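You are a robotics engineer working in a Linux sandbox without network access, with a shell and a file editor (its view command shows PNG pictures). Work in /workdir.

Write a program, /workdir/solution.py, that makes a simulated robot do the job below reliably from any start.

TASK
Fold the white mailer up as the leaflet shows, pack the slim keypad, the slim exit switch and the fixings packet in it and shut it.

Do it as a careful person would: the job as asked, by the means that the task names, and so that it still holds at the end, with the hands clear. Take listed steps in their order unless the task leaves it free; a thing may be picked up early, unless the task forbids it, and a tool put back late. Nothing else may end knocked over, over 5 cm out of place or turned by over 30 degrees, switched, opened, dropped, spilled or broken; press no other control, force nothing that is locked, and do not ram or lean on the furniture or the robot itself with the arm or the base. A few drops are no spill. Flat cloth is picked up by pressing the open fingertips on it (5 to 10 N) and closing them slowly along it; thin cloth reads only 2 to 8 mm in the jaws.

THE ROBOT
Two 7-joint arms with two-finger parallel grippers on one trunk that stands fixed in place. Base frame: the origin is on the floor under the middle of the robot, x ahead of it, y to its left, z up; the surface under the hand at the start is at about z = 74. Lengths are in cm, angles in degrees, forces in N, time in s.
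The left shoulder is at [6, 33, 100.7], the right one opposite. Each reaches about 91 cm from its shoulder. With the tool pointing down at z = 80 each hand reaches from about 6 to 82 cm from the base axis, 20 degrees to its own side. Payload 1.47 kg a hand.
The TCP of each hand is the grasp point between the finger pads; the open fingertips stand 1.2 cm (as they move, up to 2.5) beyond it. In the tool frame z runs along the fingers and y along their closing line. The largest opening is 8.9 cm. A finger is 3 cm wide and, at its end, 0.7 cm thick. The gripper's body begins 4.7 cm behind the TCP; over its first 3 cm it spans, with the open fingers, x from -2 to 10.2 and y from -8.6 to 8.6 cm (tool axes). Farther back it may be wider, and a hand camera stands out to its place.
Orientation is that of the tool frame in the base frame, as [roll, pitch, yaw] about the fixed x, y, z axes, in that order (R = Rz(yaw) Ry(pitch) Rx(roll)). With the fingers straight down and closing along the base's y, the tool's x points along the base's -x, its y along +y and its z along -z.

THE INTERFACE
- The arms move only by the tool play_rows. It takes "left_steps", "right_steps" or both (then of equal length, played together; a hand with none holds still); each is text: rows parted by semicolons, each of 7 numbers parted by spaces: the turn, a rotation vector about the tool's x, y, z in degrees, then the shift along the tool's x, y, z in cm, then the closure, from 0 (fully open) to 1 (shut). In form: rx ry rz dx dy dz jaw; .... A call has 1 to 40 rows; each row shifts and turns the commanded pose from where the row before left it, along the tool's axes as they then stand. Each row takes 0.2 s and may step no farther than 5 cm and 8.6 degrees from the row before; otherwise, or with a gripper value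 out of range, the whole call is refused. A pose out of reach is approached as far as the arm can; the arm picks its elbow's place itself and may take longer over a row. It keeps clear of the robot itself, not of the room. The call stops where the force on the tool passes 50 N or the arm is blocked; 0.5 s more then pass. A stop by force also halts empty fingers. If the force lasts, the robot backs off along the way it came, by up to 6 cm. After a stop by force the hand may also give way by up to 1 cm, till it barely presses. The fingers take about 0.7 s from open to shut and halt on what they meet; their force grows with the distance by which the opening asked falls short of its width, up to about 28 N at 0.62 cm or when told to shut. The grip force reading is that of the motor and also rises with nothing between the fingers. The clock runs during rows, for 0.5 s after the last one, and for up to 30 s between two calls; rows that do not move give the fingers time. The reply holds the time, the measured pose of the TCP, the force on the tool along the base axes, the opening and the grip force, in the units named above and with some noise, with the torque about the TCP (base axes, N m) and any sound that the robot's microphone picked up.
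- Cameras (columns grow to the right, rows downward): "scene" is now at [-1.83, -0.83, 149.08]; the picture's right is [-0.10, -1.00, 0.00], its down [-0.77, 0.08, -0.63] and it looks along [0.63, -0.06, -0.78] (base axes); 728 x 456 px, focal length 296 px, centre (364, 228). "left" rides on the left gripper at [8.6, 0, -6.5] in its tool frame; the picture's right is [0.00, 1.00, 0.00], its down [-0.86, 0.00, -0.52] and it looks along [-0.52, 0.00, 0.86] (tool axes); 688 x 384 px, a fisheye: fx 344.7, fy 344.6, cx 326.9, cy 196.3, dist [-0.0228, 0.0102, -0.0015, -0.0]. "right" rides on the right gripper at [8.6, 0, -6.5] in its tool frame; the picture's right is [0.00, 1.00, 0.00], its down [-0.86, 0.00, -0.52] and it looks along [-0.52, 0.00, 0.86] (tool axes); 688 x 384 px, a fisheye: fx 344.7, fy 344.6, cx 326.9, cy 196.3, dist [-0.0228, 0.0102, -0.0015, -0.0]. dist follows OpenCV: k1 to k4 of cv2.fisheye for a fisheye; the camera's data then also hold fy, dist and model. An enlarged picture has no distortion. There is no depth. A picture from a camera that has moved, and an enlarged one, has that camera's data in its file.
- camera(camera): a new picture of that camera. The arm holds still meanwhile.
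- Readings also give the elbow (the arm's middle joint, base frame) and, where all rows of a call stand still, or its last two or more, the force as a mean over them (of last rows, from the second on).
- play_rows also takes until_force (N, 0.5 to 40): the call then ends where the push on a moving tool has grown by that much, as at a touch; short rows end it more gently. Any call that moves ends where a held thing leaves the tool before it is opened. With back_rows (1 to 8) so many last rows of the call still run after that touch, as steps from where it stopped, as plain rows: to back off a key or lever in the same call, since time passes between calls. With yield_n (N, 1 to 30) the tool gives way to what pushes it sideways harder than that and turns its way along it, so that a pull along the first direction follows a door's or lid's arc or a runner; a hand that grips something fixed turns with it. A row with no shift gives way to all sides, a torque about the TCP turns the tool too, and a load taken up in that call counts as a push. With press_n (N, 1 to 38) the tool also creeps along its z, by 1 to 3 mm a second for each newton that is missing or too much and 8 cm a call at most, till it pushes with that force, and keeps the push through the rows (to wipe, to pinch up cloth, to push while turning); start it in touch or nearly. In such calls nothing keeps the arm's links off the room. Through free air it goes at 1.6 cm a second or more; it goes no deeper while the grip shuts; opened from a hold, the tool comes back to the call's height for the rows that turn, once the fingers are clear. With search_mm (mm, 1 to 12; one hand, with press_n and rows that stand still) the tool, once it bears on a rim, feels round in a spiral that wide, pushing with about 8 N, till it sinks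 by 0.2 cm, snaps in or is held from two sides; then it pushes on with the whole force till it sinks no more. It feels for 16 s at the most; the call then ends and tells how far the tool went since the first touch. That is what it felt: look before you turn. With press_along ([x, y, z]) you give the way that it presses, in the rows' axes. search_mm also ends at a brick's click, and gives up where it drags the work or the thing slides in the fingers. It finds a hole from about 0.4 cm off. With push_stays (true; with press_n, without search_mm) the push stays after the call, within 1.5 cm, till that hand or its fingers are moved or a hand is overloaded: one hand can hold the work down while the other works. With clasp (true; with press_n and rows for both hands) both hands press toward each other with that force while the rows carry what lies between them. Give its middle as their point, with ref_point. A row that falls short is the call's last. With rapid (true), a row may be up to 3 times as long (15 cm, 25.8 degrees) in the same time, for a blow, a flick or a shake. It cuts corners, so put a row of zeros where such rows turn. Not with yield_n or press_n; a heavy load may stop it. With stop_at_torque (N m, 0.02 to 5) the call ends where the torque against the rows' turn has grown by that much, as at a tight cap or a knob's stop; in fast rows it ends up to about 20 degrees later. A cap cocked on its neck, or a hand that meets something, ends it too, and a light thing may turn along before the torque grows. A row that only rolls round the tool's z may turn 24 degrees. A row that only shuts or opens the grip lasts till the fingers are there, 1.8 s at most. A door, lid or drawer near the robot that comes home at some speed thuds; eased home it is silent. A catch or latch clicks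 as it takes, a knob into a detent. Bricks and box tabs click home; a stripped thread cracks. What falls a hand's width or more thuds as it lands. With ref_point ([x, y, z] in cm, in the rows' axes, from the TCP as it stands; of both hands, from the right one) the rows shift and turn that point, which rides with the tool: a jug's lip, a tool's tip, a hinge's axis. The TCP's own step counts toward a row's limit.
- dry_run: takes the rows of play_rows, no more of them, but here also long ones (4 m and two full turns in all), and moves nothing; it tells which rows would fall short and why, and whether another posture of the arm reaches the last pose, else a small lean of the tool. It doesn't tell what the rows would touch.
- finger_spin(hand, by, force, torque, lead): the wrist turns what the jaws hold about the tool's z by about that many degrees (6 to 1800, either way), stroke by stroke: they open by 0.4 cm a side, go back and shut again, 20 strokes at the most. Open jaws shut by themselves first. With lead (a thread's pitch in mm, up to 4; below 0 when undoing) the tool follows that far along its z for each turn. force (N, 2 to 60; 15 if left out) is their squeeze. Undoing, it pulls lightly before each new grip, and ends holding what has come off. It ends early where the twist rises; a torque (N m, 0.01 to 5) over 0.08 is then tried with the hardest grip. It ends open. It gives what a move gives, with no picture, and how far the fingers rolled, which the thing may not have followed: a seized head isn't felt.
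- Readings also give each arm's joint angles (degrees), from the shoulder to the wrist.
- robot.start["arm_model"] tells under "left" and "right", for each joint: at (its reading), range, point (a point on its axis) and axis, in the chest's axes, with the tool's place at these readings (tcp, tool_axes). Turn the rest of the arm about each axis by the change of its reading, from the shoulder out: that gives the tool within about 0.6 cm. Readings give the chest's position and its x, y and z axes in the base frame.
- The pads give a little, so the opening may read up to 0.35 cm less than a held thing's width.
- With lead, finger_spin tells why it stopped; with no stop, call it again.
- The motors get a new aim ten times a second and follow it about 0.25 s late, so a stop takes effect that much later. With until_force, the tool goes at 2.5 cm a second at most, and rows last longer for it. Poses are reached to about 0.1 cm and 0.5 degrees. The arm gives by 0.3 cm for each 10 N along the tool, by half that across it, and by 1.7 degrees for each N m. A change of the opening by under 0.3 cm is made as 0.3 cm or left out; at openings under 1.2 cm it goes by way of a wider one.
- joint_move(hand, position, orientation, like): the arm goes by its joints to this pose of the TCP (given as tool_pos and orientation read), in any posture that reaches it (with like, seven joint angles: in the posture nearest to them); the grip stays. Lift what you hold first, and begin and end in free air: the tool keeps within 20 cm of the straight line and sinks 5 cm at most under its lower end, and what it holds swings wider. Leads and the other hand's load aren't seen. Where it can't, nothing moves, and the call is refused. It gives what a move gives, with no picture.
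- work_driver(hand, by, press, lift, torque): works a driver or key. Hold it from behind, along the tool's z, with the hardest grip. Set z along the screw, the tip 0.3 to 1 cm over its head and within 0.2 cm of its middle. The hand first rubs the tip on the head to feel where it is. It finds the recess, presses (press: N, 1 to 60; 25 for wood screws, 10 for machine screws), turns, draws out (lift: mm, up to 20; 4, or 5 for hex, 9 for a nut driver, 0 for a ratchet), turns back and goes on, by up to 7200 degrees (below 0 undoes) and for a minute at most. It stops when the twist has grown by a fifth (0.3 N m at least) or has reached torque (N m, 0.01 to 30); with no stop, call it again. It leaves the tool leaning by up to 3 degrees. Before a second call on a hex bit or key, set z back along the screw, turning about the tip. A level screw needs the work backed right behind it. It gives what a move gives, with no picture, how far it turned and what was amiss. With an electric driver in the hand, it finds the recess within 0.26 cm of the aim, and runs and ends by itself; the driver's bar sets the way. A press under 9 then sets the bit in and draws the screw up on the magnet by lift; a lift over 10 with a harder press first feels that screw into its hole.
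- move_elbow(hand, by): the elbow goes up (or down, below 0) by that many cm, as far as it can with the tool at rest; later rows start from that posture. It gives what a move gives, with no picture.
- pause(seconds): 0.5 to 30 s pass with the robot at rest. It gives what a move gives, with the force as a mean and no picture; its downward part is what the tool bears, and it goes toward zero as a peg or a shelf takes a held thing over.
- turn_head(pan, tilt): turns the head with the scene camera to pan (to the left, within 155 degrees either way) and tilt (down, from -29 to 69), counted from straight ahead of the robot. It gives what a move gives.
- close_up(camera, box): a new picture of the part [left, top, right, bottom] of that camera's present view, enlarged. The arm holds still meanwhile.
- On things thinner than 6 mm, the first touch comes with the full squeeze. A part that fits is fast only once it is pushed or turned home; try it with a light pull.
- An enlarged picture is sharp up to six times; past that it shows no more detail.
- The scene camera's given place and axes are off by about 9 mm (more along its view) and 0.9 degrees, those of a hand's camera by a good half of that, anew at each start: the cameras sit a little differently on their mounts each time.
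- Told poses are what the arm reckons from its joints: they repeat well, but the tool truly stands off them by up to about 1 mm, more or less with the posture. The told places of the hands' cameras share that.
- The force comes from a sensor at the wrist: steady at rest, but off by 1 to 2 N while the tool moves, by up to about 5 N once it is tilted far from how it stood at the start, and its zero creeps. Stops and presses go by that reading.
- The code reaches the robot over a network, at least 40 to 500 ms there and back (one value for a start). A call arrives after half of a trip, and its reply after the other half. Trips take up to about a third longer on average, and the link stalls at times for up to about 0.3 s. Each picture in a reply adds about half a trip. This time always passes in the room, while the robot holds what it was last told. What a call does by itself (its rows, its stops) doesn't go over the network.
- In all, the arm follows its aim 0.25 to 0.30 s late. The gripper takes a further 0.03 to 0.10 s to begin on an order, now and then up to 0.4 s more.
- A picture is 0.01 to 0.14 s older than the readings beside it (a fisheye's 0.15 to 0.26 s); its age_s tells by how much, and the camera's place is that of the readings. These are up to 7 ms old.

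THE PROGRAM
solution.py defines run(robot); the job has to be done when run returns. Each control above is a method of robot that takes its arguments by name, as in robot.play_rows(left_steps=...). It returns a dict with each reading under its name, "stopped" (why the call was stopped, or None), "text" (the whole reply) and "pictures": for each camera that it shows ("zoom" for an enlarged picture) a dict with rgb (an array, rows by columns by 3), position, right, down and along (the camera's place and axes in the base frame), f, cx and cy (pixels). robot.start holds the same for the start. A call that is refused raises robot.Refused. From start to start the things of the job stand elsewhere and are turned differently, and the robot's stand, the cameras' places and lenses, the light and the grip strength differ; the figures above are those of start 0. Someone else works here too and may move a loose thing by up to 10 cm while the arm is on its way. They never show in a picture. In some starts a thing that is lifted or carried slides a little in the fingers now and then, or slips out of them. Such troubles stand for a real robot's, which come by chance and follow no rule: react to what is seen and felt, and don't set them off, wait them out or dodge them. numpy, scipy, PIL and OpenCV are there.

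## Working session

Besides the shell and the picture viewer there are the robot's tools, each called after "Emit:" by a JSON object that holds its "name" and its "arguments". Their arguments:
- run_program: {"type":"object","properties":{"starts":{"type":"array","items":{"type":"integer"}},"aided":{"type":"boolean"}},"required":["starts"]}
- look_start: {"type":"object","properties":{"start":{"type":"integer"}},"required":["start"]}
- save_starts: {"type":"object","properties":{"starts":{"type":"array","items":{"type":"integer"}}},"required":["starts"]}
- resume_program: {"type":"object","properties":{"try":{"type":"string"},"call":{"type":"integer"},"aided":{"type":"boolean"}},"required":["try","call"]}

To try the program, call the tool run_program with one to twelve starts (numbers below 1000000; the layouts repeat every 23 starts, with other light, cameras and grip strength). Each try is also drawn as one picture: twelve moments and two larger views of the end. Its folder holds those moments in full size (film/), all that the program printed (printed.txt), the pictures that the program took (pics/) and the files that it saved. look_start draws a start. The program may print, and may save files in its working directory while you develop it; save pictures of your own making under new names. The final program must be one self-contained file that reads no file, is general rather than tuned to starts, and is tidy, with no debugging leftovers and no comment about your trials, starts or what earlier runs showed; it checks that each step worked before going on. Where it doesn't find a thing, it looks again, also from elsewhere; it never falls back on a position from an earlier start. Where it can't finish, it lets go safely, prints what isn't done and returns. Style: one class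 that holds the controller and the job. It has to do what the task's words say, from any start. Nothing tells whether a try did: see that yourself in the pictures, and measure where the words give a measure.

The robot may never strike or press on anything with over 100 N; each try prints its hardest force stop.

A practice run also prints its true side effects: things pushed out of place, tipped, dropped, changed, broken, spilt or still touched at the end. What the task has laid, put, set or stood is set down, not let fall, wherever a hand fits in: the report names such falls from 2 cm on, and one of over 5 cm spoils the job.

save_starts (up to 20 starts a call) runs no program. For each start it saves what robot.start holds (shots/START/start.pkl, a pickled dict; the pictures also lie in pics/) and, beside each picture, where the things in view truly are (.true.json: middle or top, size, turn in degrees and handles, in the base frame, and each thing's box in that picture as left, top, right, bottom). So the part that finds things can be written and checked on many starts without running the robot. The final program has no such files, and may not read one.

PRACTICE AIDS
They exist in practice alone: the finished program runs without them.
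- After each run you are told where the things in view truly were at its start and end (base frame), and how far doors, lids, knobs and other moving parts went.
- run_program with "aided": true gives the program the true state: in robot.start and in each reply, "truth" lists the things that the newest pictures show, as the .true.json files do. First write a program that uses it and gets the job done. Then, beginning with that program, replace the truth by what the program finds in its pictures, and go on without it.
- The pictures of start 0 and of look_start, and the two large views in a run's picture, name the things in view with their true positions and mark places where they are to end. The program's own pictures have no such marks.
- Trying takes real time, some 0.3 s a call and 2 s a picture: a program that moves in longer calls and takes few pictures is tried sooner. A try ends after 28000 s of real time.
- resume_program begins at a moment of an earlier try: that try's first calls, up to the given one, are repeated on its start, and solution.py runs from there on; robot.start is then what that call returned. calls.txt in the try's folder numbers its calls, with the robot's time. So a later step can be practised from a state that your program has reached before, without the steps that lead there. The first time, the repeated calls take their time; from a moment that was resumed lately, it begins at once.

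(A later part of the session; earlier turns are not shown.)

Emit:
{"name": "run_program", "arguments": {"starts": [23], "aided": true}}

```text
start 23: the program ran to its end; ended at 741 s after 279 calls; force stops 1, the hardest at 70 N; side effects: mb box left dust is still touched; mb box right side is still touched; picture: runs/041_start23/film.png
truly, at the start (base frame, cm): white mailer middle [54.0, -1.3, 74.1], turned -93.0 degrees; slim keypad middle [58.5, 37.0, 74.8], turned 156.0 degrees; white mailer inside top [54.4, -1.4, 74.3], turned -93.0 degrees; slim exit switch middle [47.3, -33.1, 74.8], turned -26.0 degrees; fixings packet middle [67.3, -23.6, 74.8], turned -59.0 degrees; white mailer left front ear middle [45.7, 11.9, 74.1], turned to -0.0 degrees (shut 90.0, open 0.0); white mailer left outer wall middle [54.8, 12.0, 74.1], turned to 0.0 degrees (shut 90.0, open 0.0); white mailer left wall top middle [55.0, 15.4, 74.1], turned to 0.0 degrees (shut 90.0, open 0.0); white mailer left inner wall middle [55.2, 18.7, 74.1], turned to 0.0 degrees (shut 90.0, open 0.0); white mailer front wall middle [44.8, -0.8, 74.1], turned to 0.0 degrees (shut 90.0, open 0.0); white mailer left back ear middle [63.8, 10.8, 74.1], turned to 0.0 degrees (shut 90.0, open 0.0); white mailer right front ear middle [44.2, -13.5, 74.1], turned to -0.0 degrees (shut 90.0, open 0.0); white mailer right inner wall middle [52.8, -21.4, 74.1], turned to 0.0 degrees (shut 90.0, open 0.0); white mailer right wall top middle [53.0, -18.1, 74.1], turned to 0.0 degrees (shut 90.0, open 0.0); white mailer back wall middle [63.2, -1.9, 74.1], turned to -0.0 degrees (shut 90.0, open 0.0); white mailer right outer wall middle [53.2, -14.7, 74.1], turned to 0.0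 degrees (shut 90.0, open 0.0)
truly, at the end (base frame, cm): white mailer middle [41.5, -6.2, 74.1], turned -82.0 degrees; slim keypad middle [40.8, -0.2, 75.1], turned 98.0 degrees; white mailer inside top [41.9, -6.1, 74.3], turned -82.0 degrees; slim exit switch middle [42.6, -12.9, 75.1], turned 98.0 degrees; fixings packet middle [42.0, -6.6, 75.1], turned 98.0 degrees; white mailer left lid wing middle [44.5, 5.8, 86.0], turned to 10.2 degrees (shut 90.0, open 0.0); white mailer right outer wall middle [42.9, -16.4, 77.2], turned to 90.4 degrees (shut 90.0, open 0.0); white mailer right wall top middle [42.9, -16.0, 80.3], turned to 78.1 degrees (shut 90.0, open 0.0); white mailer right inner wall middle [42.8, -15.7, 77.4], turned to 101.1 degrees (shut 90.0, open 0.0); white mailer right front ear middle [39.4, -16.6, 77.2], turned to 90.0 degrees (shut 90.0, open 0.0); white mailer left inner wall middle [39.6, 6.3, 80.9], turned to 36.0 degrees (shut 90.0, open 0.0); white mailer left back ear middle [43.6, 4.4, 77.3], turned to 86.7 degrees (shut 90.0, open 0.0); white mailer left wall top middle [39.3, 8.5, 78.5], turned to 59.8 degrees (shut 90.0, open 0.0); white mailer right lid wing middle [48.3, -16.8, 86.1], turned to -1.3 degrees (shut 90.0, open 0.0); white mailer left outer wall middle [39.6, 6.3, 76.2], turned to 41.2 degrees (shut 90.0, open 0.0); white mailer left front ear middle [36.5, 3.4, 77.2], turned to 84.4 degrees (shut 90.0, open 0.0)
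truly, parts that move: white mailer left front ear turns from 90 (shut) to 0 (open) degrees: -0 at the start, -0 to 143.6 on the way, 84.4 at the end; white mailer left outer wall turns from 90 (shut) to 0 (open) degrees: 0 at the start, -2.3 to 91 on the way, 41.2 at the end; white mailer left wall top turns from 90 (shut) to 0 (open) degrees: 0 at the start, -0.2 to 99.1 on the way, 59.8 at the end; white mailer left inner wall turns from 90 (shut) to 0 (open) degrees: 0 at the start, 0 to 63.1 on the way, 36 at the end; white mailer front wall turns from 90 (shut) to 0 (open) degrees: 0 at the start, 0 to 129.8 on the way, 88.1 at the end; white mailer left back ear turns from 90 (shut) to 0 (open) degrees: 0 at the start, -3.5 to 146.9 on the way, 86.7 at the end; white mailer right front ear turns from 90 (shut) to 0 (open) degrees: -0 at the start, -0 to 140.8 on the way, 90 at the end; white mailer right inner wall turns from 90 (shut) to 0 (open) degrees: 0 at the start, 0 to 106.7 on the way, 101.1 at the end
FAILED Setback('stopped in row 1 (left hand): the force on the tool passed its limit at 70 N (the readings are from after the stop); the commanded pose is now the measured one') move_both:357 < move_both:68 < move:365 < hold_rim:777 < close:871 < run:881
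```

```bash
cd /workdir; cut -d'|' -f1 runs/041_start23/log.txt | sed -n 20,150p | cut -c1-210
```

```text
22 t50 aside/transfer:395 L[-52.2 -22.8 25.0] F[0.4 -0.4 0.1] w8.88 g0 R[51.7 -17.3 25.0] F[-0.4 0.5 0.4] w8.88 g0 M 54.0 -1.3 -93.0  
24 t56 pick/transfer:395 R[21.5 15.3 9.0] F[-0.4 -0.0 0.2] w7.68 g0 M 54.0 -1.3 -93.0  
25 t57 hand_picture/wait:300 L[-52.2 -22.8 25.0] F[0.0 0.0 0.0] w8.88 g0 R[21.5 15.3 9.1] F[-0.3 -0.0 0.2] w7.68 g0 M 54.0 -1.3 -93.0  
27 t59 clear_table/pick:513 R[21.4 14.4 3.7] F[-0.4 0.4 0.6] w7.68 g0 M 54.0 -1.3 -93.0  
28 t61 clear_table/pick:514 R[21.3 14.4 1.1] F[-0.5 0.7 0.5] w7.68 g0 M 54.0 -1.3 -93.0  
29 t63 clear_table/pick:516 R[21.4 14.3 0.4] F[-0.3 0.7 0.2] w4.56 g11 M 54.0 -1.3 -93.0  
30 t64 clear_table/pick:520 R[21.5 14.4 3.5] F[-0.4 -0.2 -0.2] w4.56 g11 M 54.0 -1.3 -93.0  
31 t69 prepare/clear_table:557 R[46.2 17.3 3.4] F[-0.4 0.4 0.0] w4.56 g11 M 54.0 -1.3 -93.0  
32 t70 clear_table/set_down:525 R[46.3 17.3 1.2] F[-0.9 0.7 0.2] w4.56 g10 M 54.0 -1.3 -93.0  
33 t72 set_down/touch:371 R[46.3 17.3 0.4] F[-0.7 0.7 0.9] w4.56 g11 M 54.0 -1.3 -93.0  
34 t74 clear_table/set_down:528 R[46.3 17.2 3.8] F[-0.2 0.8 0.5] w6.60 g0 M 54.0 -1.3 -93.0  
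35 t78 aside/transfer:395 L[-52.2 -22.8 25.0] F[0.0 0.0 0.1] w8.88 g0 R[51.7 -17.2 25.0] F[-0.3 0.5 0.5] w8.68 g0 M 54.0 -1.3 -93.0  
   SEE prepare/clear_table:540 survey bench [ 44.25  -7.   -90.  ]  err u 0.31 v 1.57 yaw -0.5
37 t82 aside/transfer:395 L[-52.2 -22.8 25.0] F[-0.1 -0.1 0.1] w8.88 g0 R[51.7 -17.3 24.9] F[0.1 0.4 0.6] w8.68 g0 M 54.0 -1.3 -93.0  
   SEE prepare/slide_blank:590 survey bench [ 44.25  -7.   -90.  ]  err u 0.30 v 1.57 yaw -0.5
39 t87 slide_blank/transfer:395 L[-12.6 7.4 1.3] F[0.2 -0.3 0.2] w5.92 g0 R[13.3 7.9 1.1] F[-0.5 0.9 0.8] w6.16 g0 M 54.0 -1.3 -93.4  
40 t89 slide_blank/touch:371 L[-12.6 7.4 0.4] F[0.2 -0.6 0.6] w5.92 g0 M 54.0 -1.3 -93.4  
41 t90 slide_blank/touch:371 R[13.2 8.0 0.3] F[-0.8 0.9 2.3] w5.92 g1 M 54.0 -1.4 -93.3  
42 t92 prepare/slide_blank:605 L[-12.6 7.4 0.3] F[-2.0 -5.0 12.6] w6.12 g4 R[12.9 8.0 0.2] F[-1.8 0.6 9.0] w6.08 g3 M 54.0 -1.4 -93.3  
43 t93 prepare/slide_blank:606 L[-12.5 7.9 0.4] F[-0.6 -0.7 1.6] w5.92 g0 R[13.2 8.1 0.2] F[0.6 0.1 3.5] w5.96 g0 M 52.3 -2.0 -93.0  STOP stopped in row 4 (left hand): the held thing left the tool; the commande
44 t98 prepare/slide_blank:606 L[-11.6 6.6 0.3] F[-0.6 4.4 12.1] w6.12 g3 R[14.0 7.3 -0.1] F[-0.2 -4.4 11.8] w6.24 g4 M 43.5 -5.6 -91.1  
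45 t99 prepare/slide_blank:608 L[-11.6 6.3 3.5] F[0.8 -0.7 0.0] w5.92 g0 R[14.3 7.4 3.4] F[-0.2 0.9 0.8] w5.88 g0 M 43.4 -5.6 -91.0  STOP stopped in row 1 (left hand): the held thing left the tool; the commande
46 t104 aside/transfer:395 L[-57.5 -10.4 25.0] F[0.2 -0.5 0.0] w8.88 g0 R[46.6 -8.6 25.0] F[-0.3 0.6 0.5] w8.84 g0 M 43.4 -5.6 -91.0  
   SEE prepare/clear_table:540 survey bench [ 44.95  -7.   -90.  ]  err u 0.29 v 1.52 yaw -0.1
48 t108 aside/transfer:395 L[-57.4 -10.4 24.9] F[0.1 -0.4 0.0] w8.88 g0 R[46.6 -8.6 25.0] F[-0.2 0.6 0.4] w8.84 g0 M 43.4 -5.6 -91.0  
   SEE prepare/slide_blank:590 survey bench [ 44.95  -7.   -90.  ]  err u 0.27 v 1.55 yaw -0.1
50 t111 aside/transfer:395 L[-57.4 -10.4 25.1] F[0.3 -0.4 -0.2] w8.88 g0 R[46.6 -8.6 25.0] F[-0.0 0.6 0.3] w8.84 g0 M 43.4 -5.6 -91.0  
   SEE prepare/calibrate:452 survey bench [ 44.95  -7.   -90.  ]  err u 0.24 v 1.53 yaw -0.1
52 t115 prepare/calibrate:455 L[-8.8 -4.5 23.1] F[-0.6 -0.0 -0.3] w8.88 g0 M 43.4 -5.6 -90.9  
53 t116 hand_picture/wait:300 L[-8.8 -4.5 23.0] F[0.1 -0.7 0.0] w8.88 g0 R[46.5 -8.7 25.0] F[-0.4 0.4 0.7] w8.88 g0 M 43.4 -5.6 -90.9  
55 t118 prepare/calibrate:455 L[7.2 -4.6 23.0] F[0.2 -0.1 -0.1] w8.88 g0 M 43.4 -5.6 -90.9  
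56 t119 hand_picture/wait:300 L[7.2 -4.6 22.9] F[0.2 -0.4 0.2] w8.88 g0 R[46.6 -8.7 25.0] F[-0.0 0.7 0.8] w8.84 g0 M 43.4 -5.6 -90.9  
58 t127 prepare/calibrate:455 L[-11.7 7.6 23.0] F[0.1 -0.6 -0.3] w8.88 g0 M 43.4 -5.6 -91.0  
59 t128 hand_picture/wait:300 L[-11.7 7.6 23.0] F[0.2 -0.6 -0.2] w8.88 g0 R[46.6 -8.6 25.0] F[-0.0 0.9 0.5] w8.84 g0 M 43.4 -5.6 -91.0  
61 t137 aside/transfer:395 L[-57.4 -10.5 24.9] F[0.3 -0.4 0.1] w8.88 g0 M 43.4 -5.6 -91.0  
62 t140 prepare/calibrate:455 R[9.2 -4.6 23.0] F[0.6 0.9 1.3] w8.84 g0 M 43.4 -5.6 -90.9  
63 t141 hand_picture/wait:300 L[-57.4 -10.3 24.9] F[0.0 -0.3 0.0] w8.88 g0 R[9.2 -4.6 23.0] F[0.3 0.5 1.0] w8.84 g0 M 43.4 -5.6 -90.9  
65 t143 prepare/calibrate:455 R[-6.8 -4.3 23.0] F[0.5 0.8 0.7] w8.84 g0 M 43.4 -5.6 -90.9  
66 t144 hand_picture/wait:300 L[-57.4 -10.3 25.0] F[0.3 -0.5 0.2] w8.88 g0 R[-6.8 -4.4 23.0] F[0.3 0.6 1.0] w8.84 g0 M 43.4 -5.6 -90.9  
68 t152 prepare/calibrate:455 R[12.2 7.6 23.0] F[-0.1 0.6 1.1] w8.84 g0 M 43.4 -5.6 -91.0  
69 t153 hand_picture/wait:300 L[-57.4 -10.5 25.0] F[0.4 -0.6 0.0] w8.88 g0 R[12.2 7.6 23.0] F[0.3 0.2 1.3] w8.84 g0 M 43.4 -5.6 -91.0  
71 t162 aside/transfer:395 R[46.6 -8.5 25.0] F[-0.0 0.8 0.6] w8.84 g0 M 43.4 -5.6 -91.0  
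   SEE prepare:828 calibrated {'scene': array([-0.32,  0.55, -0.51,  0.03,  0.42, -1.69]), 'left': array([-0.78,  0.31,  0.18,  0.46, -0.09, -0.64]), 'right': array([-0.18,  0.01, -0.11, -0.04,  0.35, -1.06])} 
72 t164 aside/transfer:395 L[-57.5 -10.4 25.0] F[0.4 -0.4 0.0] w8.88 g0 R[46.6 -8.5 25.0] F[-0.1 0.4 0.6] w8.84 g0 M 43.4 -5.6 -91.0  
   SEE prepare/clear_table:540 survey bench [ 43.2  -7.  -90. ]  err u 0.27 v 0.17 yaw -0.0
74 t168 aside/transfer:395 L[-57.4 -10.4 25.0] F[0.2 -0.2 0.0] w8.88 g0 R[46.6 -8.6 25.0] F[-0.1 0.6 0.6] w8.84 g0 M 43.4 -5.6 -91.0  
   SEE prepare/slide_blank:590 survey bench [ 43.2  -7.  -90. ]  err u 0.27 v 0.17 yaw -0.0
76 t172 settle_posture/transfer:395 L[-39.6 -0.1 26.1] F[0.5 -0.4 0.1] w8.88 g0 M 43.4 -5.6 -91.0  
77 t176 fold_walls/settle_posture:404 L[-37.7 2.0 25.8] F[0.4 -0.3 0.4] w8.88 g0 M 43.4 -5.6 -91.0  
78 t179 settle_posture/transfer:395 R[28.3 1.0 26.0] F[0.2 0.5 0.6] w8.84 g0 M 43.4 -5.6 -91.0  
79 t180 fold_walls/settle_posture:404 R[26.3 3.0 25.7] F[-0.5 0.5 0.7] w8.84 g0 M 43.4 -5.6 -91.0  
80 t189 raise_back/transfer:395 R[8.3 24.1 3.9] F[0.3 0.6 0.7] w8.84 g0 M 43.4 -5.6 -91.0  
81 t198 hold/transfer:395 L[-1.6 12.6 1.5] F[0.3 -0.1 0.4] w8.88 g0 M 43.4 -5.6 -90.9  
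82 t199 hold/transfer:395 L[-1.8 12.6 1.1] F[0.5 -0.1 0.2] w8.88 g0 M 43.4 -5.6 -90.9  
83 t200 hold/touch:371 L[-1.8 12.6 0.7] F[0.2 -0.5 0.9] w8.88 g0 M 43.5 -5.6 -91.1  
84 t202 hold/press:378 L[-1.8 12.8 0.6] F[-6.3 -7.5 25.6] w8.96 g1 M 43.5 -5.7 -91.1  
   SEE raise_back/hold:618 measure  err u 0.27 v 0.12 yaw -0.1
86 t204 lift_edge/transfer:395 R[5.9 26.2 0.9] F[-0.3 0.5 1.0] w8.84 g0 M 43.5 -5.7 -91.1  
87 t205 lift_edge/touch:371 R[5.8 26.1 0.3] F[0.1 0.9 0.6] w8.88 g0 M 43.6 -5.7 -91.1  
88 t208 lift_edge/press:378 R[5.8 25.2 0.5] F[-0.3 8.9 1.1] w8.88 g1 M 43.5 -5.7 -91.3 TF=3 
89 t210 lift_edge/swing:624 R[5.8 24.8 2.3] F[0.3 9.6 -0.6] w8.92 g1 M 43.4 -5.6 -91.9 TF=22 
90 t213 lift_edge/swing:624 R[5.5 22.6 4.0] F[-0.4 -0.0 1.1] w8.84 g0 M 43.4 -5.6 -91.9 TF=18 
91 t214 lift_edge/wait:300 L[-1.7 12.8 0.6] F[-5.2 -8.1 30.4] w9.00 g1 R[5.6 22.6 4.1] F[0.3 0.2 0.6] w8.84 g0 M 43.5 -5.6 -91.9 TF=18 
92 t215 raise_back/lift_edge:635 R[5.6 24.8 2.9] F[-0.1 0.6 1.0] w8.88 g0 M 43.5 -5.6 -91.9 TF=18 
93 t216 fold_walls/raise_back:644 R[5.5 26.3 0.9] F[-0.4 0.7 0.5] w8.84 g0 M 43.5 -5.6 -91.9 TF=18 
94 t219 raise_back/press:378 R[5.5 24.8 1.2] F[-1.2 6.9 1.9] w8.88 g1 M 43.5 -5.6 -91.9 TF=22 
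95 t221 raise_back/swing:624 R[5.5 23.8 2.9] F[-1.9 7.5 2.0] w8.92 g1 M 43.5 -5.6 -91.9 TF=42 
96 t223 raise_back/swing:624 R[5.5 22.5 4.0] F[-1.6 6.6 3.5] w8.92 g0 M 43.5 -5.6 -91.9 TF=60 
97 t225 fold_walls/raise_back:648 R[5.7 19.9 3.4] F[-1.4 4.4 1.5] w8.88 g1 M 43.5 -5.6 -91.9  
98 t228 fold_walls/raise_back:649 R[5.6 24.2 3.2] F[1.5 0.3 3.5] w0.32 g19 M 43.5 -5.6 -91.9  
99 t229 transfer/ease_off:384 L[-1.9 12.7 0.7] F[1.6 -0.1 2.9] w8.92 g0 M 43.4 -5.7 -91.5  
100 t232 hold/transfer:395 L[-18.6 0.2 0.8] F[0.3 -0.1 -0.3] w8.88 g0 M 43.4 -5.8 -91.0  
101 t233 hold/touch:371 L[-18.7 0.2 0.6] F[0.3 -0.3 0.5] w8.88 g0 M 43.4 -5.8 -91.0  
102 t234 hold/press:378 L[-18.6 0.3 0.5] F[-4.2 -8.7 30.7] w8.96 g1 M 43.4 -5.8 -91.0  
   SEE raise_back/hold:618 measure  err u 0.27 v 0.02 yaw -0.1
104 t244 fold_walls/raise_back:652 R[5.7 -5.9 16.7] F[-1.3 -0.0 2.6] w0.32 g19 M 43.2 -5.8 -91.0 BW=128 LOW=-2 L=6 TF=-43 
105 t245 fold_walls/raise_back:652 R[5.7 -8.2 14.3] F[-2.7 -0.0 3.6] w0.32 g19 M 43.3 -5.8 -91.0 L=9 TF=-55 
106 t265 raise_back/wait:300 L[-18.6 0.5 0.5] F[-3.8 -6.9 32.4] w9.00 g1 R[5.7 -8.2 14.2] F[-2.7 0.3 2.7] w0.32 g19 M 43.3 -5.8 -91.0 LBE=-4 L=9 TF=-55 
107 t270 fold_walls/raise_back:654 R[5.9 7.9 21.2] F[-0.2 -0.0 1.4] w0.32 g19 M 43.3 -5.8 -91.0 BW=83 LOW=-2 L=3 TF=4 
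108 t272 fold_walls/raise_back:655 R[5.8 7.9 26.4] F[-0.4 -0.0 0.7] w5.00 g0 M 43.3 -5.8 -91.0 BW=79 TF=-5 
109 t273 transfer/ease_off:384 L[-18.6 0.2 1.0] F[0.6 0.1 -0.4] w8.88 g0 M 43.3 -5.8 -91.0 BW=79 TF=-5 
110 t282 raise_front/transfer:395 L[-17.8 -5.8 10.1] F[0.5 0.3 -0.2] w0.00 g18 M 43.3 -5.8 -91.0 BW=79 TF=-5 
111 t283 raise_front/transfer:395 L[-17.8 -5.9 10.1] F[0.5 0.3 0.1] w0.00 g18 M 43.3 -5.8 -91.0 BW=79 TF=-5 
112 t292 fold_walls/raise_front:669 R[24.3 -3.7 14.1] F[-0.3 0.2 0.8] w6.96 g0 M 43.3 -5.8 -91.4  
   SEE fold_walls/raise_front:670 measure  err u 0.33 v 0.09 yaw 0.0
114 t296 hold/transfer:395 R[8.8 2.0 1.0] F[-0.4 0.2 0.5] w6.96 g0 M 43.3 -5.8 -91.4 BW=79 
115 t297 hold/touch:371 R[8.9 2.1 0.3] F[0.1 0.1 1.5] w6.96 g0 M 43.3 -5.8 -91.3 BW=79 
116 t299 hold/press:378 R[8.8 2.1 0.2] F[3.4 -9.0 28.6] w7.64 g14 M 43.3 -5.8 -91.2 BW=79 
   SEE raise_front/hold:618 measure  err u 0.31 v 0.12 yaw -0.1
118 t303 fold_walls/raise_front:672 L[-5.7 -13.7 -4.6] F[1.0 0.2 -0.2] w0.00 g17 M 43.4 -5.8 -91.3 BW=79 
119 t311 fold_walls/raise_front:673 L[-5.1 -5.0 3.4] F[0.9 -2.2 3.8] w0.00 g16 M 44.0 -5.6 -93.2 BW=79 FW=130 
120 t332 raise_front/wait:300 L[-5.1 -5.0 3.4] F[1.0 -1.6 3.3] w0.00 g16 R[8.8 2.2 0.2] F[2.7 -3.4 31.1] w7.64 g16 M 44.0 -5.6 -93.2 BW=79 FW=130 
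121 t335 fold_walls/raise_front:675 L[-5.3 -11.5 3.1] F[0.6 0.3 -0.5] w0.00 g17 M 44.1 -5.6 -93.2 BW=79 FW=77 
122 t336 fold_walls/raise_front:676 L[-5.1 -13.0 9.1] F[0.7 0.1 -0.3] w0.00 g18 M 44.1 -5.6 -93.2 BW=79 FW=77 
   SEE fold_ears/fold_ear:694 measure  err u 0.28 v 0.12 yaw -0.2
124 t340 fold_ears/fold_ear:697 L[-14.2 9.9 1.7] F[0.5 0.8 -0.3] w0.00 g18 M 44.1 -5.6 -93.2 BW=79 
125 t346 fold_ears/fold_ear:701 L[-6.1 2.2 1.7] F[0.0 -0.3 -0.3] w0.00 g18 M 44.1 -5.6 -93.2 BW=74 FW=77 LBE=147 
126 t354 fold_ear/wait:300 L[-6.1 2.2 1.7] F[0.4 -0.1 -0.1] w0.00 g18 R[8.8 2.1 0.1] F[2.6 -3.9 31.1] w7.64 g16 M 44.1 -5.6 -93.2 BW=74 FW=77 LBE=147 
127 t356 fold_ears/fold_ear:703 L[-6.2 -0.6 1.7] F[0.4 0.5 -0.6] w0.00 g18 M 44.1 -5.6 -93.2 BW=74 FW=77 LBE=87 
128 t358 fold_ears/fold_ear:704 L[-7.1 -0.5 9.7] F[0.6 0.4 -0.4] w0.00 g18 M 44.1 -5.6 -93.0 BW=74 FW=77 LBE=87 
   SEE fold_ears/fold_ear:694 measure  err u 0.32 v 0.08 yaw -0.2
130 t361 fold_ear/transfer:395 L[-13.3 -9.7 1.6] F[0.6 0.0 -0.4] w0.00 g18 M 44.1 -5.6 -93.2 BW=74 FW=77 
131 t367 fold_ears/fold_ear:701 L[-6.2 -1.8 1.6] F[-0.2 1.1 0.1] w0.00 g18 M 44.1 -5.6 -93.2 BW=74 FW=75 LBE=87 LFE=144 
132 t375 fold_ear/wait:300 L[-6.2 -1.8 1.7] F[0.2 0.7 0.3] w0.00 g18 R[8.8 2.1 0.1] F[2.5 -3.5 30.4] w7.64 g16 M 44.1 -5.6 -93.1 BW=74 FW=74 LBE=87 LFE=144 
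133 t377 fold_ears/fold_ear:703 L[-6.2 1.0 1.6] F[0.6 0.1 0.0] w0.00 g18 M 44.1 -5.6 -93.1 BW=74 FW=74 LBE=86 LFE=85 
134 t378 fold_ears/fold_ear:704 L[-7.3 0.9 9.6] F[0.5 -0.1 -0.4] w0.00 g18 M 44.1 -5.6 -93.0 BW=74 LBE=86 LFE=85 
135 t381 hold/transfer:395 L[-9.1 0.1 1.0] F[0.6 0.1 -0.2] w5.00 g0 M 44.1 -5.6 -93.1 BW=74 FW=74 LBE=86 LFE=85 
136 t382 hold/touch:371 L[-9.1 0.1 0.4] F[0.8 -0.1 0.1] w5.00 g0 M 44.1 -5.6 -93.1 BW=74 FW=74 LBE=86 LFE=85 
137 t384 hold/press:378 L[-9.0 0.1 0.3] F[-6.5 -8.9 30.4] w5.40 g11 M 44.1 -5.6 -93.1 BW=74 FW=74 LBE=86 LFE=85 
   SEE fold_ears/hold:618 measure  err u 0.32 v 0.08 yaw -0.1
139 t386 fold_ears:840 R[9.3 1.2 1.6] F[-0.2 0.2 0.3] w6.84 g0 M 44.1 -5.6 -93.1 BW=74 LBE=86 LFE=85 STOP stopped in row 2 (right hand): the held thing left the tool; the commanded pose is now the 
140 t388 fold_ears:840 R[20.3 -2.9 9.9] F[0.1 -0.2 0.5] w0.00 g17 M 44.1 -5.6 -93.1 BW=74 FW=74 LBE=86 LFE=85 
   SEE fold_ears/fold_ear:694 measure  err u 0.32 v 0.08 yaw -0.1
142 t392 fold_ears/fold_ear:697 R[14.8 9.8 1.6] F[0.2 -0.2 0.9] w0.00 g17 M 44.1 -5.6 -93.1 BW=74 LBE=86 LFE=85 
143 t398 fold_ears/fold_ear:701 R[6.9 2.1 1.7] F[0.7 -0.3 0.5] w0.00 g16 M 44.1 -5.6 -93.0 BW=75 FW=74 LBE=86 LFE=85 RBE=141 
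144 t407 fold_ear/wait:300 L[-8.9 0.2 0.3] F[-6.3 -7.6 32.3] w5.40 g11 R[6.9 2.1 1.7] F[0.7 -0.1 0.7] w0.00 g17 M 44.1 -5.6 -93.0 BW=75 FW=74 LBE=86 LFE=85 RBE=141 
145 t409 fold_ears/fold_ear:703 R[6.8 -0.8 1.6] F[0.1 0.1 0.5] w0.00 g17 M 44.1 -5.6 -93.0 BW=75 FW=74 LBE=86 LFE=85 RBE=83 
146 t411 fold_ears/fold_ear:704 R[7.8 -0.8 9.6] F[-0.0 0.1 0.8] w0.00 g16 M 44.1 -5.6 -93.0 BW=75 FW=74 LBE=86 LFE=85 RBE=83 
   SEE fold_ears/fold_ear:694 measure  err u 0.36 v 0.14 yaw -0.2
148 t413 fold_ear/transfer:395 R[13.9 -9.6 1.7] F[0.0 0.0 0.7] w0.00 g17 M 44.1 -5.6 -93.1 BW=75 FW=74 LBE=86 LFE=85 
149 t419 fold_ears/fold_ear:701 R[6.8 -1.9 1.6] F[0.1 0.7 1.2] w0.00 g16 M 44.2 -5.7 -92.9 BW=75 FW=75 LBE=86 LFE=85 RBE=83 RFE=140 
150 t428 fold_ear/wait:300 L[-9.0 0.1 0.3] F[-4.9 -7.2 31.9] w5.36 g10 R[6.8 -1.9 1.6] F[0.3 0.6 1.0] w0.00 g16 M 44.2 -5.7 -93.0 BW=75 FW=75 LBE=86 LFE=85 RBE=83 RFE=141 
151 t429 fold_ears/fold_ear:703 R[6.8 0.8 1.7] F[-0.2 0.1 0.6] w0.00 g16 M 44.2 -5.7 -93.0 BW=75 FW=74 LBE=86 LFE=85 RBE=82 RFE=83 
152 t431 fold_ears/fold_ear:704 R[7.7 0.8 9.6] F[-0.0 0.2 0.4] w0.00 g16 M 44.2 -5.7 -93.0 BW=75 FW=74 LBE=86 LFE=85 RBE=82 RFE=83 
   SEE fold_sides/raise_side:717 measure  err u 0.29 v 0.08 yaw -0.1
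154 t434 lift_edge/transfer:395 R[19.8 0.1 1.0] F[-0.4 -0.0 0.7] w8.88 g0 M 44.2 -5.7 -93.0 BW=75 LBE=86 LFE=85 RBE=82 RFE=83 
155 t435 lift_edge/touch:371 R[19.8 0.0 0.3] F[-0.3 -0.3 0.6] w8.88 g0 M 44.2 -5.7 -93.0 BW=75 LBE=86 LFE=85 RBE=82 RFE=83 
156 t438 lift_edge/press:378 R[18.5 0.2 0.2] F[7.6 -0.2 1.6] w8.88 g0 M 44.2 -5.7 -93.1 BW=75 LBE=86 LFE=85 RBE=82 RFE=83 
157 t440 lift_edge/swing:624 R[18.1 0.1 2.4] F[7.2 0.3 2.1] w8.92 g0 M 44.2 -5.7 -93.1 BW=75 LBE=86 LFE=85 RBE=82 RFE=83 RIW=10 RWT=10 
158 t443 lift_edge/swing:624 R[16.5 0.2 4.8] F[4.4 -0.8 3.6] w8.92 g0 M 44.2 -5.7 -93.1 BW=75 LBE=86 LFE=85 RBE=82 RFE=83 RIW=33 RWT=16 
159 t447 lift_edge/wait:300 L[-8.9 0.2 0.3] F[-5.2 -6.1 31.3] w5.36 g10 R[16.5 0.2 4.8] F[4.1 -0.6 3.7] w8.92 g0 M 44.2 -5.7 -93.1 BW=75 LBE=86 LFE=85 RBE=82 RFE=83 RIW=33 RWT=16 
```

View /workdir/runs/041_start23/film.png

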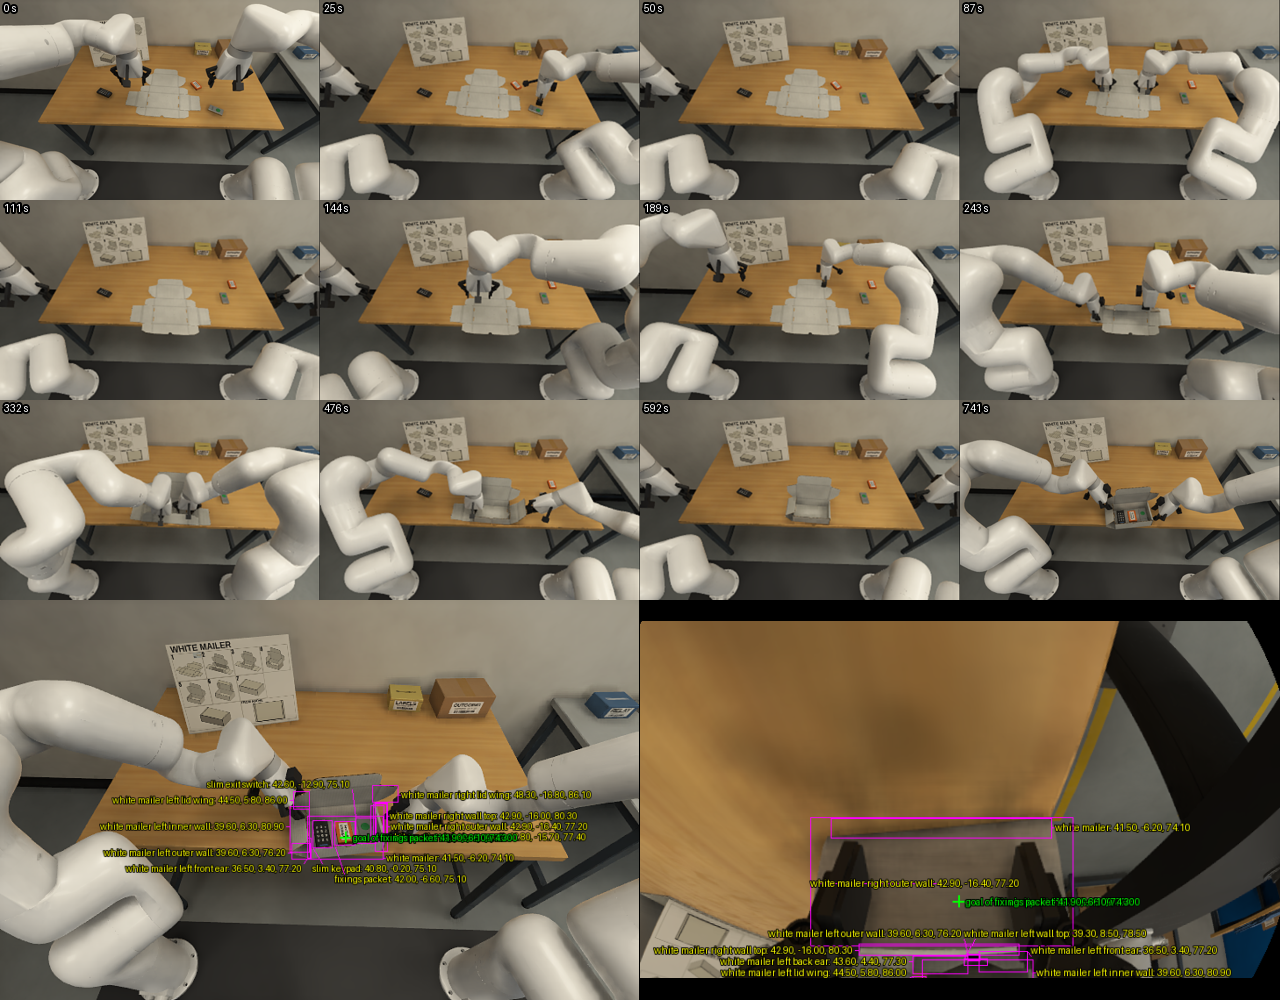

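```bash
cd /workdir; cut -d'|' -f1 runs/041_start23/log.txt | sed -n '151,$p' | sed -E 's/ (BW|FW|LBE|LFE|RBE|RFE)=(7|8)[0-9]//g; s/ t[0-9]+ [a-z_]+\// /' | cut -c1-190; grep calibrated runs/041_start23/log.txt
```

```text
160 lift_edge:635 R[18.4 0.1 3.6] F[-0.2 0.1 1.0] w8.88 g0 M 44.2 -5.7 -93.1 RIW=14 RWT=3 
161 raise_side:719 R[21.5 0.1 4.1] F[0.5 -0.1 0.3] w8.88 g0 M 44.2 -5.7 -93.1 RIW=14 RWT=3 
162 raise_side:720 R[17.9 0.1 4.1] F[-0.1 -0.4 0.7] w8.88 g0 M 44.2 -5.7 -93.1 RIW=15 RWT=4 
163 raise_side:721 R[7.5 0.1 12.9] F[1.3 -0.2 1.3] w8.88 g0 M 44.2 -5.7 -93.1 RIW=23 ROW=80 RWT=10 
164 wait:300 L[-8.9 0.2 0.3] F[-4.9 -5.9 31.0] w5.32 g10 R[7.5 0.1 12.9] F[1.4 0.2 1.1] w8.88 g0 M 44.2 -5.7 -93.1 RIW=23 ROW=80 RWT=10 
165 raise_side:723 R[22.4 0.1 9.4] F[-0.1 -0.4 0.3] w8.88 g0 M 44.2 -5.7 -93.1 RIW=16 ROW=43 RWT=5 
166 clamp_ears:729 L[-9.1 0.1 0.4] F[1.9 0.5 2.6] w4.88 g0 M 44.2 -5.6 -93.1 RIW=16 ROW=43 RWT=5 STOP stopped in row 2 (left hand): the held thing left the tool; the commanded pose is now th
167 clamp_ears:730 L[-10.0 0.1 1.7] F[0.7 0.3 1.9] w0.32 g19 M 44.2 -6.0 -93.0 RIW=16 ROW=43 RWT=5 
168 touch:371 L[-9.9 0.2 1.6] F[0.5 0.3 -0.4] w0.32 g19 M 44.1 -5.9 -93.0 RIW=16 ROW=43 RWT=5 
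169 press:378 L[-9.9 0.1 0.3] F[-6.3 -6.9 24.5] w0.32 g19 M 44.2 -6.0 -93.4 RIW=16 ROW=40 RWT=5 
   SEE fold_sides:848 measure  err u 0.38 v 0.14 yaw 0.2
171 roll_side:750 R[18.3 0.3 5.5] F[0.0 -0.4 0.5] w2.80 g0 M 44.2 -6.0 -93.4 RIW=16 ROW=44 RWT=5 
172 roll_side:751 R[12.5 0.1 6.8] F[1.0 -0.2 0.5] w2.76 g0 M 44.2 -6.0 -93.3 RIW=16 ROW=82 RWT=5 
173 roll_side:752 R[8.9 0.1 3.8] F[-1.3 -0.3 2.0] w4.36 g1 M 44.2 -6.0 -93.4 RIW=30 RWT=98 
174 roll_side:753 R[8.7 0.2 0.6] F[-1.4 0.9 1.1] w4.36 g2 M 44.2 -6.0 -93.4 RIW=51 RWT=98 
175 roll_side:754 R[9.8 0.0 0.7] F[-4.9 1.3 0.9] w1.48 g5 M 44.3 -6.3 -93.4 RIW=104 RWT=71 
176 roll_side:755 R[10.0 0.1 0.6] F[-4.2 -0.5 2.5] w0.92 g13 M 44.3 -6.3 -93.4 RIW=107 RWT=74 
177 roll_side:756 R[10.3 0.1 7.1] F[-0.1 0.3 0.0] w0.00 g18 M 44.3 -6.3 -93.4 RIW=100 RWT=79 
178 touch:371 R[10.2 0.1 6.5] F[-0.5 0.3 2.0] w0.00 g18 M 44.3 -6.3 -93.4 RIW=99 RWT=81 heard: click, click 
179 press:378 R[10.2 0.1 6.4] F[1.1 -4.1 12.3] w0.00 g17 M 44.3 -6.3 -93.4 RIW=99 RWT=81 
180 press:378 R[10.1 0.1 6.3] F[5.2 -8.3 24.9] w0.00 g16 M 44.3 -6.3 -93.4  
181 roll_side:760 R[10.3 0.0 7.4] F[0.2 0.8 0.8] w0.00 g18 M 44.3 -6.3 -93.4  
182 hold_wall:766 R[10.1 0.1 0.9] F[-0.1 0.2 0.9] w4.00 g0 M 44.3 -6.3 -93.4  
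183 hold_wall:767 R[10.0 -0.0 0.9] F[-0.0 -1.4 0.3] w0.96 g16 M 44.4 -6.4 -93.4  
184 touch:371 R[10.0 -0.0 0.8] F[-0.2 0.4 0.7] w0.92 g16 M 44.4 -6.4 -93.4  
185 press:378 R[10.0 0.1 0.5] F[5.6 -3.8 20.5] w0.92 g16 M 44.4 -6.4 -93.4  
186 let_go:772 L[-10.4 -0.3 7.7] F[0.6 -0.2 -0.5] w4.00 g0 M 44.4 -6.3 -93.1 
   SEE fold_sides/raise_side:717 measure  err u 0.44 v 0.09 yaw -0.1
188 transfer:395 L[-18.9 0.0 0.9] F[0.5 -0.3 -0.3] w8.88 g0 M 44.4 -6.3 -93.2 
189 touch:371 L[-19.0 -0.0 0.3] F[0.8 0.0 -0.3] w8.88 g0 M 44.4 -6.3 -93.2 
190 press:378 L[-18.4 0.1 0.3] F[-7.0 0.3 1.6] w8.92 g0 M 44.4 -6.3 -93.2 
191 swing:624 L[-18.1 0.1 2.4] F[-6.7 -1.0 0.6] w8.92 g0 M 44.4 -6.3 -93.2 LIW=10 LWT=10 
192 swing:624 L[-16.4 0.1 4.9] F[-4.6 -1.3 2.7] w8.92 g0 M 44.4 -6.3 -93.3 LIW=34 LWT=15 
193 wait:300 L[-16.4 0.1 4.9] F[-4.2 -1.1 2.4] w8.92 g0 R[10.1 0.1 0.3] F[6.2 -5.4 27.2] w0.92 g13 M 44.4 -6.3 -93.2 LIW=35 LWT=14 
194 lift_edge:635 L[-18.3 0.1 3.5] F[0.6 -0.2 0.0] w8.88 g0 M 44.4 -6.3 -93.1 LIW=15 
195 raise_side:719 L[-20.7 0.1 4.1] F[1.0 0.6 -0.2] w8.88 g0 M 44.4 -6.3 -93.1 LIW=15 
196 raise_side:720 L[-17.3 0.1 4.1] F[0.4 0.6 -0.6] w8.88 g0 M 44.4 -6.3 -93.2 LIW=18 LOW=3 
197 raise_side:721 L[-6.7 0.0 12.9] F[-0.1 0.1 -0.3] w8.88 g0 M 44.4 -6.3 -93.1 LIW=22 LOW=86 LWT=6 
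198 wait:300 L[-6.7 0.0 12.9] F[0.1 0.2 0.2] w8.88 g0 R[10.0 0.1 0.3] F[5.2 -3.7 25.3] w0.92 g13 M 44.4 -6.3 -93.0 LIW=22 LOW=87 LWT=5 
199 raise_side:723 L[-21.6 0.2 9.4] F[0.9 0.2 -0.4] w8.88 g0 M 44.4 -6.3 -93.0 LIW=17 LOW=47 
   SEE fold_sides:854 measure  err u 0.92 v 0.15 yaw -0.2
201 roll_side:750 L[-17.1 0.2 5.5] F[0.4 0.1 -0.4] w2.80 g0 M 44.4 -6.3 -93.1 LIW=17 LOW=51 
202 roll_side:751 L[-11.3 0.2 6.7] F[-1.0 -0.1 -0.8] w2.76 g0 M 44.4 -6.3 -93.1 LIW=18 LWT=4 
203 roll_side:752 L[-8.4 0.3 4.3] F[-17.2 0.3 12.8] w4.96 g9 M 44.5 -6.3 -93.4 LBE=110 LFE=110 LIW=32 LWT=62 
204 roll_side:753 L[-7.5 0.3 1.4] F[-17.3 2.4 14.6] w7.08 g12 M 44.5 -6.3 -93.4 LBE=108 LFE=109 LIW=35 LWT=76 
205 roll_side:754 L[-8.3 -0.2 0.7] F[-8.0 0.8 8.7] w5.16 g14 M 44.5 -6.3 -93.3 LIW=60 LWT=99 
206 roll_side:755 L[-8.4 -0.2 0.7] F[2.2 0.5 3.6] w5.04 g11 M 44.5 -6.3 -93.4 LIW=63 LWT=98 
207 roll_side:756 L[-9.1 0.0 8.4] F[0.3 -0.4 -0.1] w3.88 g0 M 44.5 -6.1 -93.1 LIW=36 LOW=52 LWT=57 STOP stopped in row 17 (left hand): the held thing left the tool; the commanded pose is now
208 roll_side:756 L[-8.8 0.0 7.2] F[0.5 -0.4 0.4] w0.00 g18 M 44.5 -6.1 -93.1 LIW=42 LOW=51 LWT=70 
209 touch:371 L[-8.9 0.1 6.7] F[0.6 -0.1 0.5] w0.00 g18 M 44.5 -6.1 -93.1 LIW=45 LOW=51 LWT=72 
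210 press:378 L[-8.8 0.1 6.6] F[-1.3 -4.0 10.4] w0.00 g18 M 44.5 -6.1 -93.1 LIW=50 LOW=52 LWT=68 
211 press:378 L[-8.6 0.1 6.5] F[-2.4 -7.1 23.8] w0.00 g16 M 44.5 -6.1 -93.1 LBE=104 LFE=104 LIW=60 LOW=55 LWT=59 
212 roll_side:760 L[-8.9 0.1 7.2] F[0.5 -0.3 -0.1] w0.00 g18 M 44.5 -6.1 -93.1 LIW=42 LOW=53 LWT=69 
213 let_go:772 R[11.5 -0.2 7.8] F[0.4 1.2 0.3] w3.96 g0 M 44.5 -6.0 -93.4 LIW=42 LOW=54 LWT=69 
214 transfer:395 L[-57.4 -13.6 24.8] F[0.7 -0.4 -0.4] w8.88 g0 R[46.5 -8.2 25.0] F[0.2 0.7 0.5] w8.88 g0 M 44.5 -6.0 -93.0  
   SEE pack_all:861 measure  err u 0.33 v 0.11 yaw -0.6
216 transfer:395 L[-57.4 -13.6 25.0] F[0.7 -0.5 -0.7] w8.88 g0 R[46.4 -8.2 25.0] F[0.1 0.7 0.5] w8.88 g0 M 44.5 -6.0 -93.0  
218 transfer:395 L[-43.4 11.6 9.0] F[0.6 -0.3 -0.4] w7.28 g0 M 44.5 -6.0 -93.3 LIW=36 LOW=52 LWT=57 
219 wait:300 L[-43.4 11.6 8.9] F[0.6 -0.4 -0.5] w7.28 g0 R[46.5 -7.8 25.0] F[-0.0 0.4 0.3] w8.88 g0 M 44.5 -6.0 -93.3 LIW=36 LOW=52 LWT=57 
221 pick:513 L[-43.9 11.9 3.5] F[0.8 -0.4 -0.9] w7.28 g0 M 44.5 -6.0 -93.3 LIW=36 LOW=52 LWT=57 
222 pick:514 L[-43.8 11.7 1.1] F[0.9 -0.2 -0.6] w7.28 g0 M 44.5 -6.0 -93.3 LIW=36 LOW=52 LWT=57 
223 pick:516 L[-44.0 11.9 0.4] F[0.9 -0.1 -0.6] w4.40 g21 M 44.5 -6.0 -93.3 LIW=36 LOW=52 LWT=57 
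224 pick:520 L[-43.9 11.9 3.5] F[0.5 -0.3 -1.2] w4.40 g21 M 44.5 -6.0 -93.3 LIW=36 LOW=52 LWT=57 
225 pack:568 L[-19.7 0.4 3.5] F[0.7 0.2 -1.3] w4.40 g22 M 44.5 -6.0 -93.5 LIW=36 LOW=52 LWT=57 TF=-6 
   SEE pack_all/pack:569 measure  err u 0.33 v 0.12 yaw -0.0
227 pack:570 L[-3.3 0.4 7.7] F[0.7 -0.3 -1.1] w4.40 g21 M 44.5 -6.4 -93.2 LIW=40 LOW=61 LWT=69 TF=-6 
228 pack:571 L[-3.4 0.4 1.8] F[1.0 -0.1 -0.2] w4.40 g21 M 44.5 -6.4 -93.2 LIW=42 LOW=43 LWT=70 
229 set_down:525 L[-3.4 0.5 1.4] F[1.1 -0.5 -0.4] w4.40 g21 M 44.5 -6.4 -93.2 LIW=43 LOW=42 LWT=72 
230 touch:371 L[-3.2 0.4 0.8] F[1.4 0.2 0.1] w4.40 g21 M 44.5 -6.3 -93.2 LIW=46 LOW=40 LWT=76 
231 set_down:528 L[-3.3 0.4 3.9] F[0.9 -0.2 -0.3] w5.24 g0 M 44.5 -6.3 -93.2 LIW=36 LOW=41 LWT=57 
232 transfer:395 L[-57.6 -13.5 24.9] F[0.7 -0.1 -0.1] w8.68 g0 R[46.1 -8.1 25.0] F[0.3 0.8 -0.1] w8.88 g0 M 44.5 -6.3 -93.0  
234 transfer:395 R[33.6 14.3 9.1] F[-0.0 0.4 0.4] w7.20 g0 M 44.5 -6.3 -93.0 TF=-6 
235 wait:300 L[-57.6 -13.5 24.9] F[0.9 -0.2 -0.1] w8.68 g0 R[33.6 14.3 9.1] F[0.1 0.3 0.5] w7.20 g0 M 44.5 -6.3 -93.0 TF=-6 
237 pick:513 R[33.6 14.4 3.5] F[-0.0 0.8 0.0] w7.20 g0 M 44.5 -6.3 -93.0 TF=-6 
238 pick:514 R[33.7 14.5 1.0] F[0.2 0.8 0.3] w7.20 g0 M 44.5 -6.3 -93.0 TF=-6 
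239 pick:516 R[33.5 14.5 0.5] F[-0.1 0.4 0.2] w4.20 g21 M 44.5 -6.3 -93.0 TF=-6 
240 pick:520 R[33.6 14.5 3.5] F[-0.0 0.7 -0.2] w4.20 g21 M 44.5 -6.3 -93.0 TF=-6 
241 pack:568 R[20.0 0.2 3.4] F[0.1 0.3 -0.4] w4.20 g21 M 44.5 -6.3 -93.0 TF=-6 
   SEE pack_all/pack:569 measure  err u 0.39 v 0.12 yaw -0.3
243 pack:570 R[3.7 0.6 7.7] F[0.3 0.6 -0.6] w4.20 g21 M 44.5 -6.3 -93.0 TF=-6 
244 pack:571 R[3.6 0.4 1.6] F[0.1 0.7 -0.8] w4.20 g21 M 44.5 -6.3 -93.0 
245 set_down:525 R[3.7 0.4 1.4] F[0.2 0.6 -1.0] w4.20 g21 M 44.5 -6.3 -93.0 
246 touch:371 R[3.7 0.4 0.8] F[0.5 0.5 0.3] w4.20 g21 M 44.5 -6.3 -93.0 
247 set_down:528 R[3.7 0.4 3.8] F[-0.0 0.4 -0.1] w5.04 g0 M 44.5 -6.3 -93.0 
248 spread:580 R[0.3 0.4 1.1] F[1.0 -0.9 5.5] w0.00 g17 M 44.5 -6.3 -93.2 LOW=41 
249 spread:581 R[0.5 0.4 3.3] F[0.1 0.7 0.2] w4.48 g0 M 44.5 -6.3 -93.1 LIW=36 
250 transfer:395 L[-57.6 -13.5 24.9] F[0.6 -0.2 -0.1] w8.68 g0 R[46.2 -7.9 25.0] F[0.3 0.7 0.1] w8.88 g0 M 44.5 -6.3 -93.0  
252 transfer:395 R[40.8 26.2 8.9] F[-0.0 0.1 0.1] w7.52 g0 M 44.5 -6.3 -93.0  
253 wait:300 L[-57.6 -13.5 24.9] F[0.8 0.0 0.1] w8.68 g0 R[40.8 26.2 9.0] F[-0.2 0.1 0.1] w7.52 g0 M 44.5 -6.3 -93.0  
255 pick:513 R[41.2 26.6 3.6] F[-0.2 0.2 0.2] w7.52 g0 M 44.5 -6.3 -93.0  
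256 pick:514 R[41.0 26.6 1.1] F[0.2 0.0 0.0] w7.52 g0 M 44.5 -6.3 -93.0  
257 pick:516 R[41.1 26.6 0.5] F[0.3 0.7 2.4] w4.56 g10 M 44.5 -6.3 -93.0  
258 pick:520 R[41.1 26.5 3.5] F[-0.2 0.3 -0.1] w4.56 g11 M 44.5 -6.3 -93.0  
259 pack:568 R[20.4 0.4 3.5] F[0.5 0.2 -0.4] w4.56 g10 M 44.5 -6.3 -93.0 TF=-6 
   SEE pack_all/pack:569 measure  err u 0.41 v 0.14 yaw -0.3
261 pack:570 R[0.4 0.4 7.6] F[0.1 0.2 -0.5] w4.56 g10 M 44.5 -6.3 -93.0 TF=-6 
262 pack:571 R[0.4 0.5 1.7] F[-0.2 -0.0 -0.3] w4.56 g11 M 44.5 -6.3 -93.2 LOW=41 
263 set_down:525 R[0.4 0.4 1.5] F[0.1 0.4 -0.6] w4.56 g10 M 44.5 -6.3 -93.2 LOW=41 
264 touch:371 R[0.4 0.4 0.8] F[-0.1 -0.2 0.6] w4.56 g11 M 44.5 -6.3 -93.2 LOW=41 
265 set_down:528 R[0.5 0.4 3.9] F[0.3 0.0 -0.1] w5.40 g0 M 44.5 -6.3 -93.1 LIW=36 
266 transfer:395 L[-57.6 -13.5 24.9] F[0.5 0.3 0.0] w8.68 g0 R[46.2 -8.0 24.9] F[0.1 0.1 -0.1] w8.88 g0 M 44.5 -6.3 -93.0  
   SEE close:868 measure  err u 0.40 v 0.13 yaw -0.4
268 hold_rim:777 R[19.7 -1.8 11.6] F[0.1 -0.1 -0.2] w6.08 g0 M 44.5 -6.3 -93.0 TF=-6 
269 hold_rim:777 R[11.5 -1.7 6.8] F[-0.2 -0.0 0.2] w6.08 g0 M 44.5 -6.3 -93.0 TF=-6 
270 touch:371 R[11.5 -1.7 5.8] F[0.2 -0.1 0.2] w6.08 g0 M 44.5 -6.3 -93.0 TF=-6 
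271 press:378 R[11.4 -1.6 5.8] F[2.6 -7.7 25.8] w6.40 g10 M 44.5 -6.3 -93.0 TF=-6 
   SEE close/hold_rim:780 measure  err u 0.30 v 0.14 yaw -0.3
273 fold_wing:789 L[-13.1 9.7 11.2] F[0.5 1.2 -0.4] w0.00 g18 M 44.5 -6.3 -93.0 LIW=36 LWT=57 
274 fold_wing:790 L[-11.6 7.2 11.2] F[0.3 3.1 0.7] w0.00 g16 M 43.7 -5.9 -88.0 LIW=36 LLW=2 LOW=41 LWT=57 STOP stopped in row 9 (right hand): the held thing left the tool; the commanded pose
275 fold_wing:790 L[-1.6 7.5 11.2] F[0.8 0.8 -0.4] w0.00 g18 M 40.5 -4.8 -75.0 TF=-6 
276 wait:300 L[-1.6 7.5 11.2] F[0.8 0.8 -0.4] w0.00 g18 R[12.9 -1.7 3.4] F[0.3 -0.2 0.3] w6.00 g0 M 40.5 -4.8 -75.0 TF=-6 
277 fold_wing:792 L[-14.1 9.5 14.0] F[0.7 0.7 0.1] w0.00 g18 M 40.3 -4.7 -74.6 LIW=36 LWT=57 
278 hold_rim:777 L[-11.2 4.7 8.9] F[-16.3 1.4 17.4] w6.00 g0 M 41.2 -5.7 -80.5 LIW=36 LLW=12 LOW=41 LWT=59 
279 hold_rim:777 L[-11.2 4.8 9.0] F[-3.7 0.7 7.6] w6.00 g0 M 41.5 -6.2 -81.7 LIW=36 LLW=10 LOW=41 LWT=60 RIW=101 RWT=78 STOP stopped in row 1 (left hand): the force on the tool passed its li
   SEE prepare:828 calibrated {'scene': array([-0.32,  0.55, -0.51,  0.03,  0.42, -1.69]), 'left': array([-0.78,  0.31,  0.18,  0.46, -0.09, -0.64]), 'right': array([-0.18,  0.01, -0.11, -0.04,  0.35, -1.06])}  err u 0.27 v 0.17 yaw -0.0
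```

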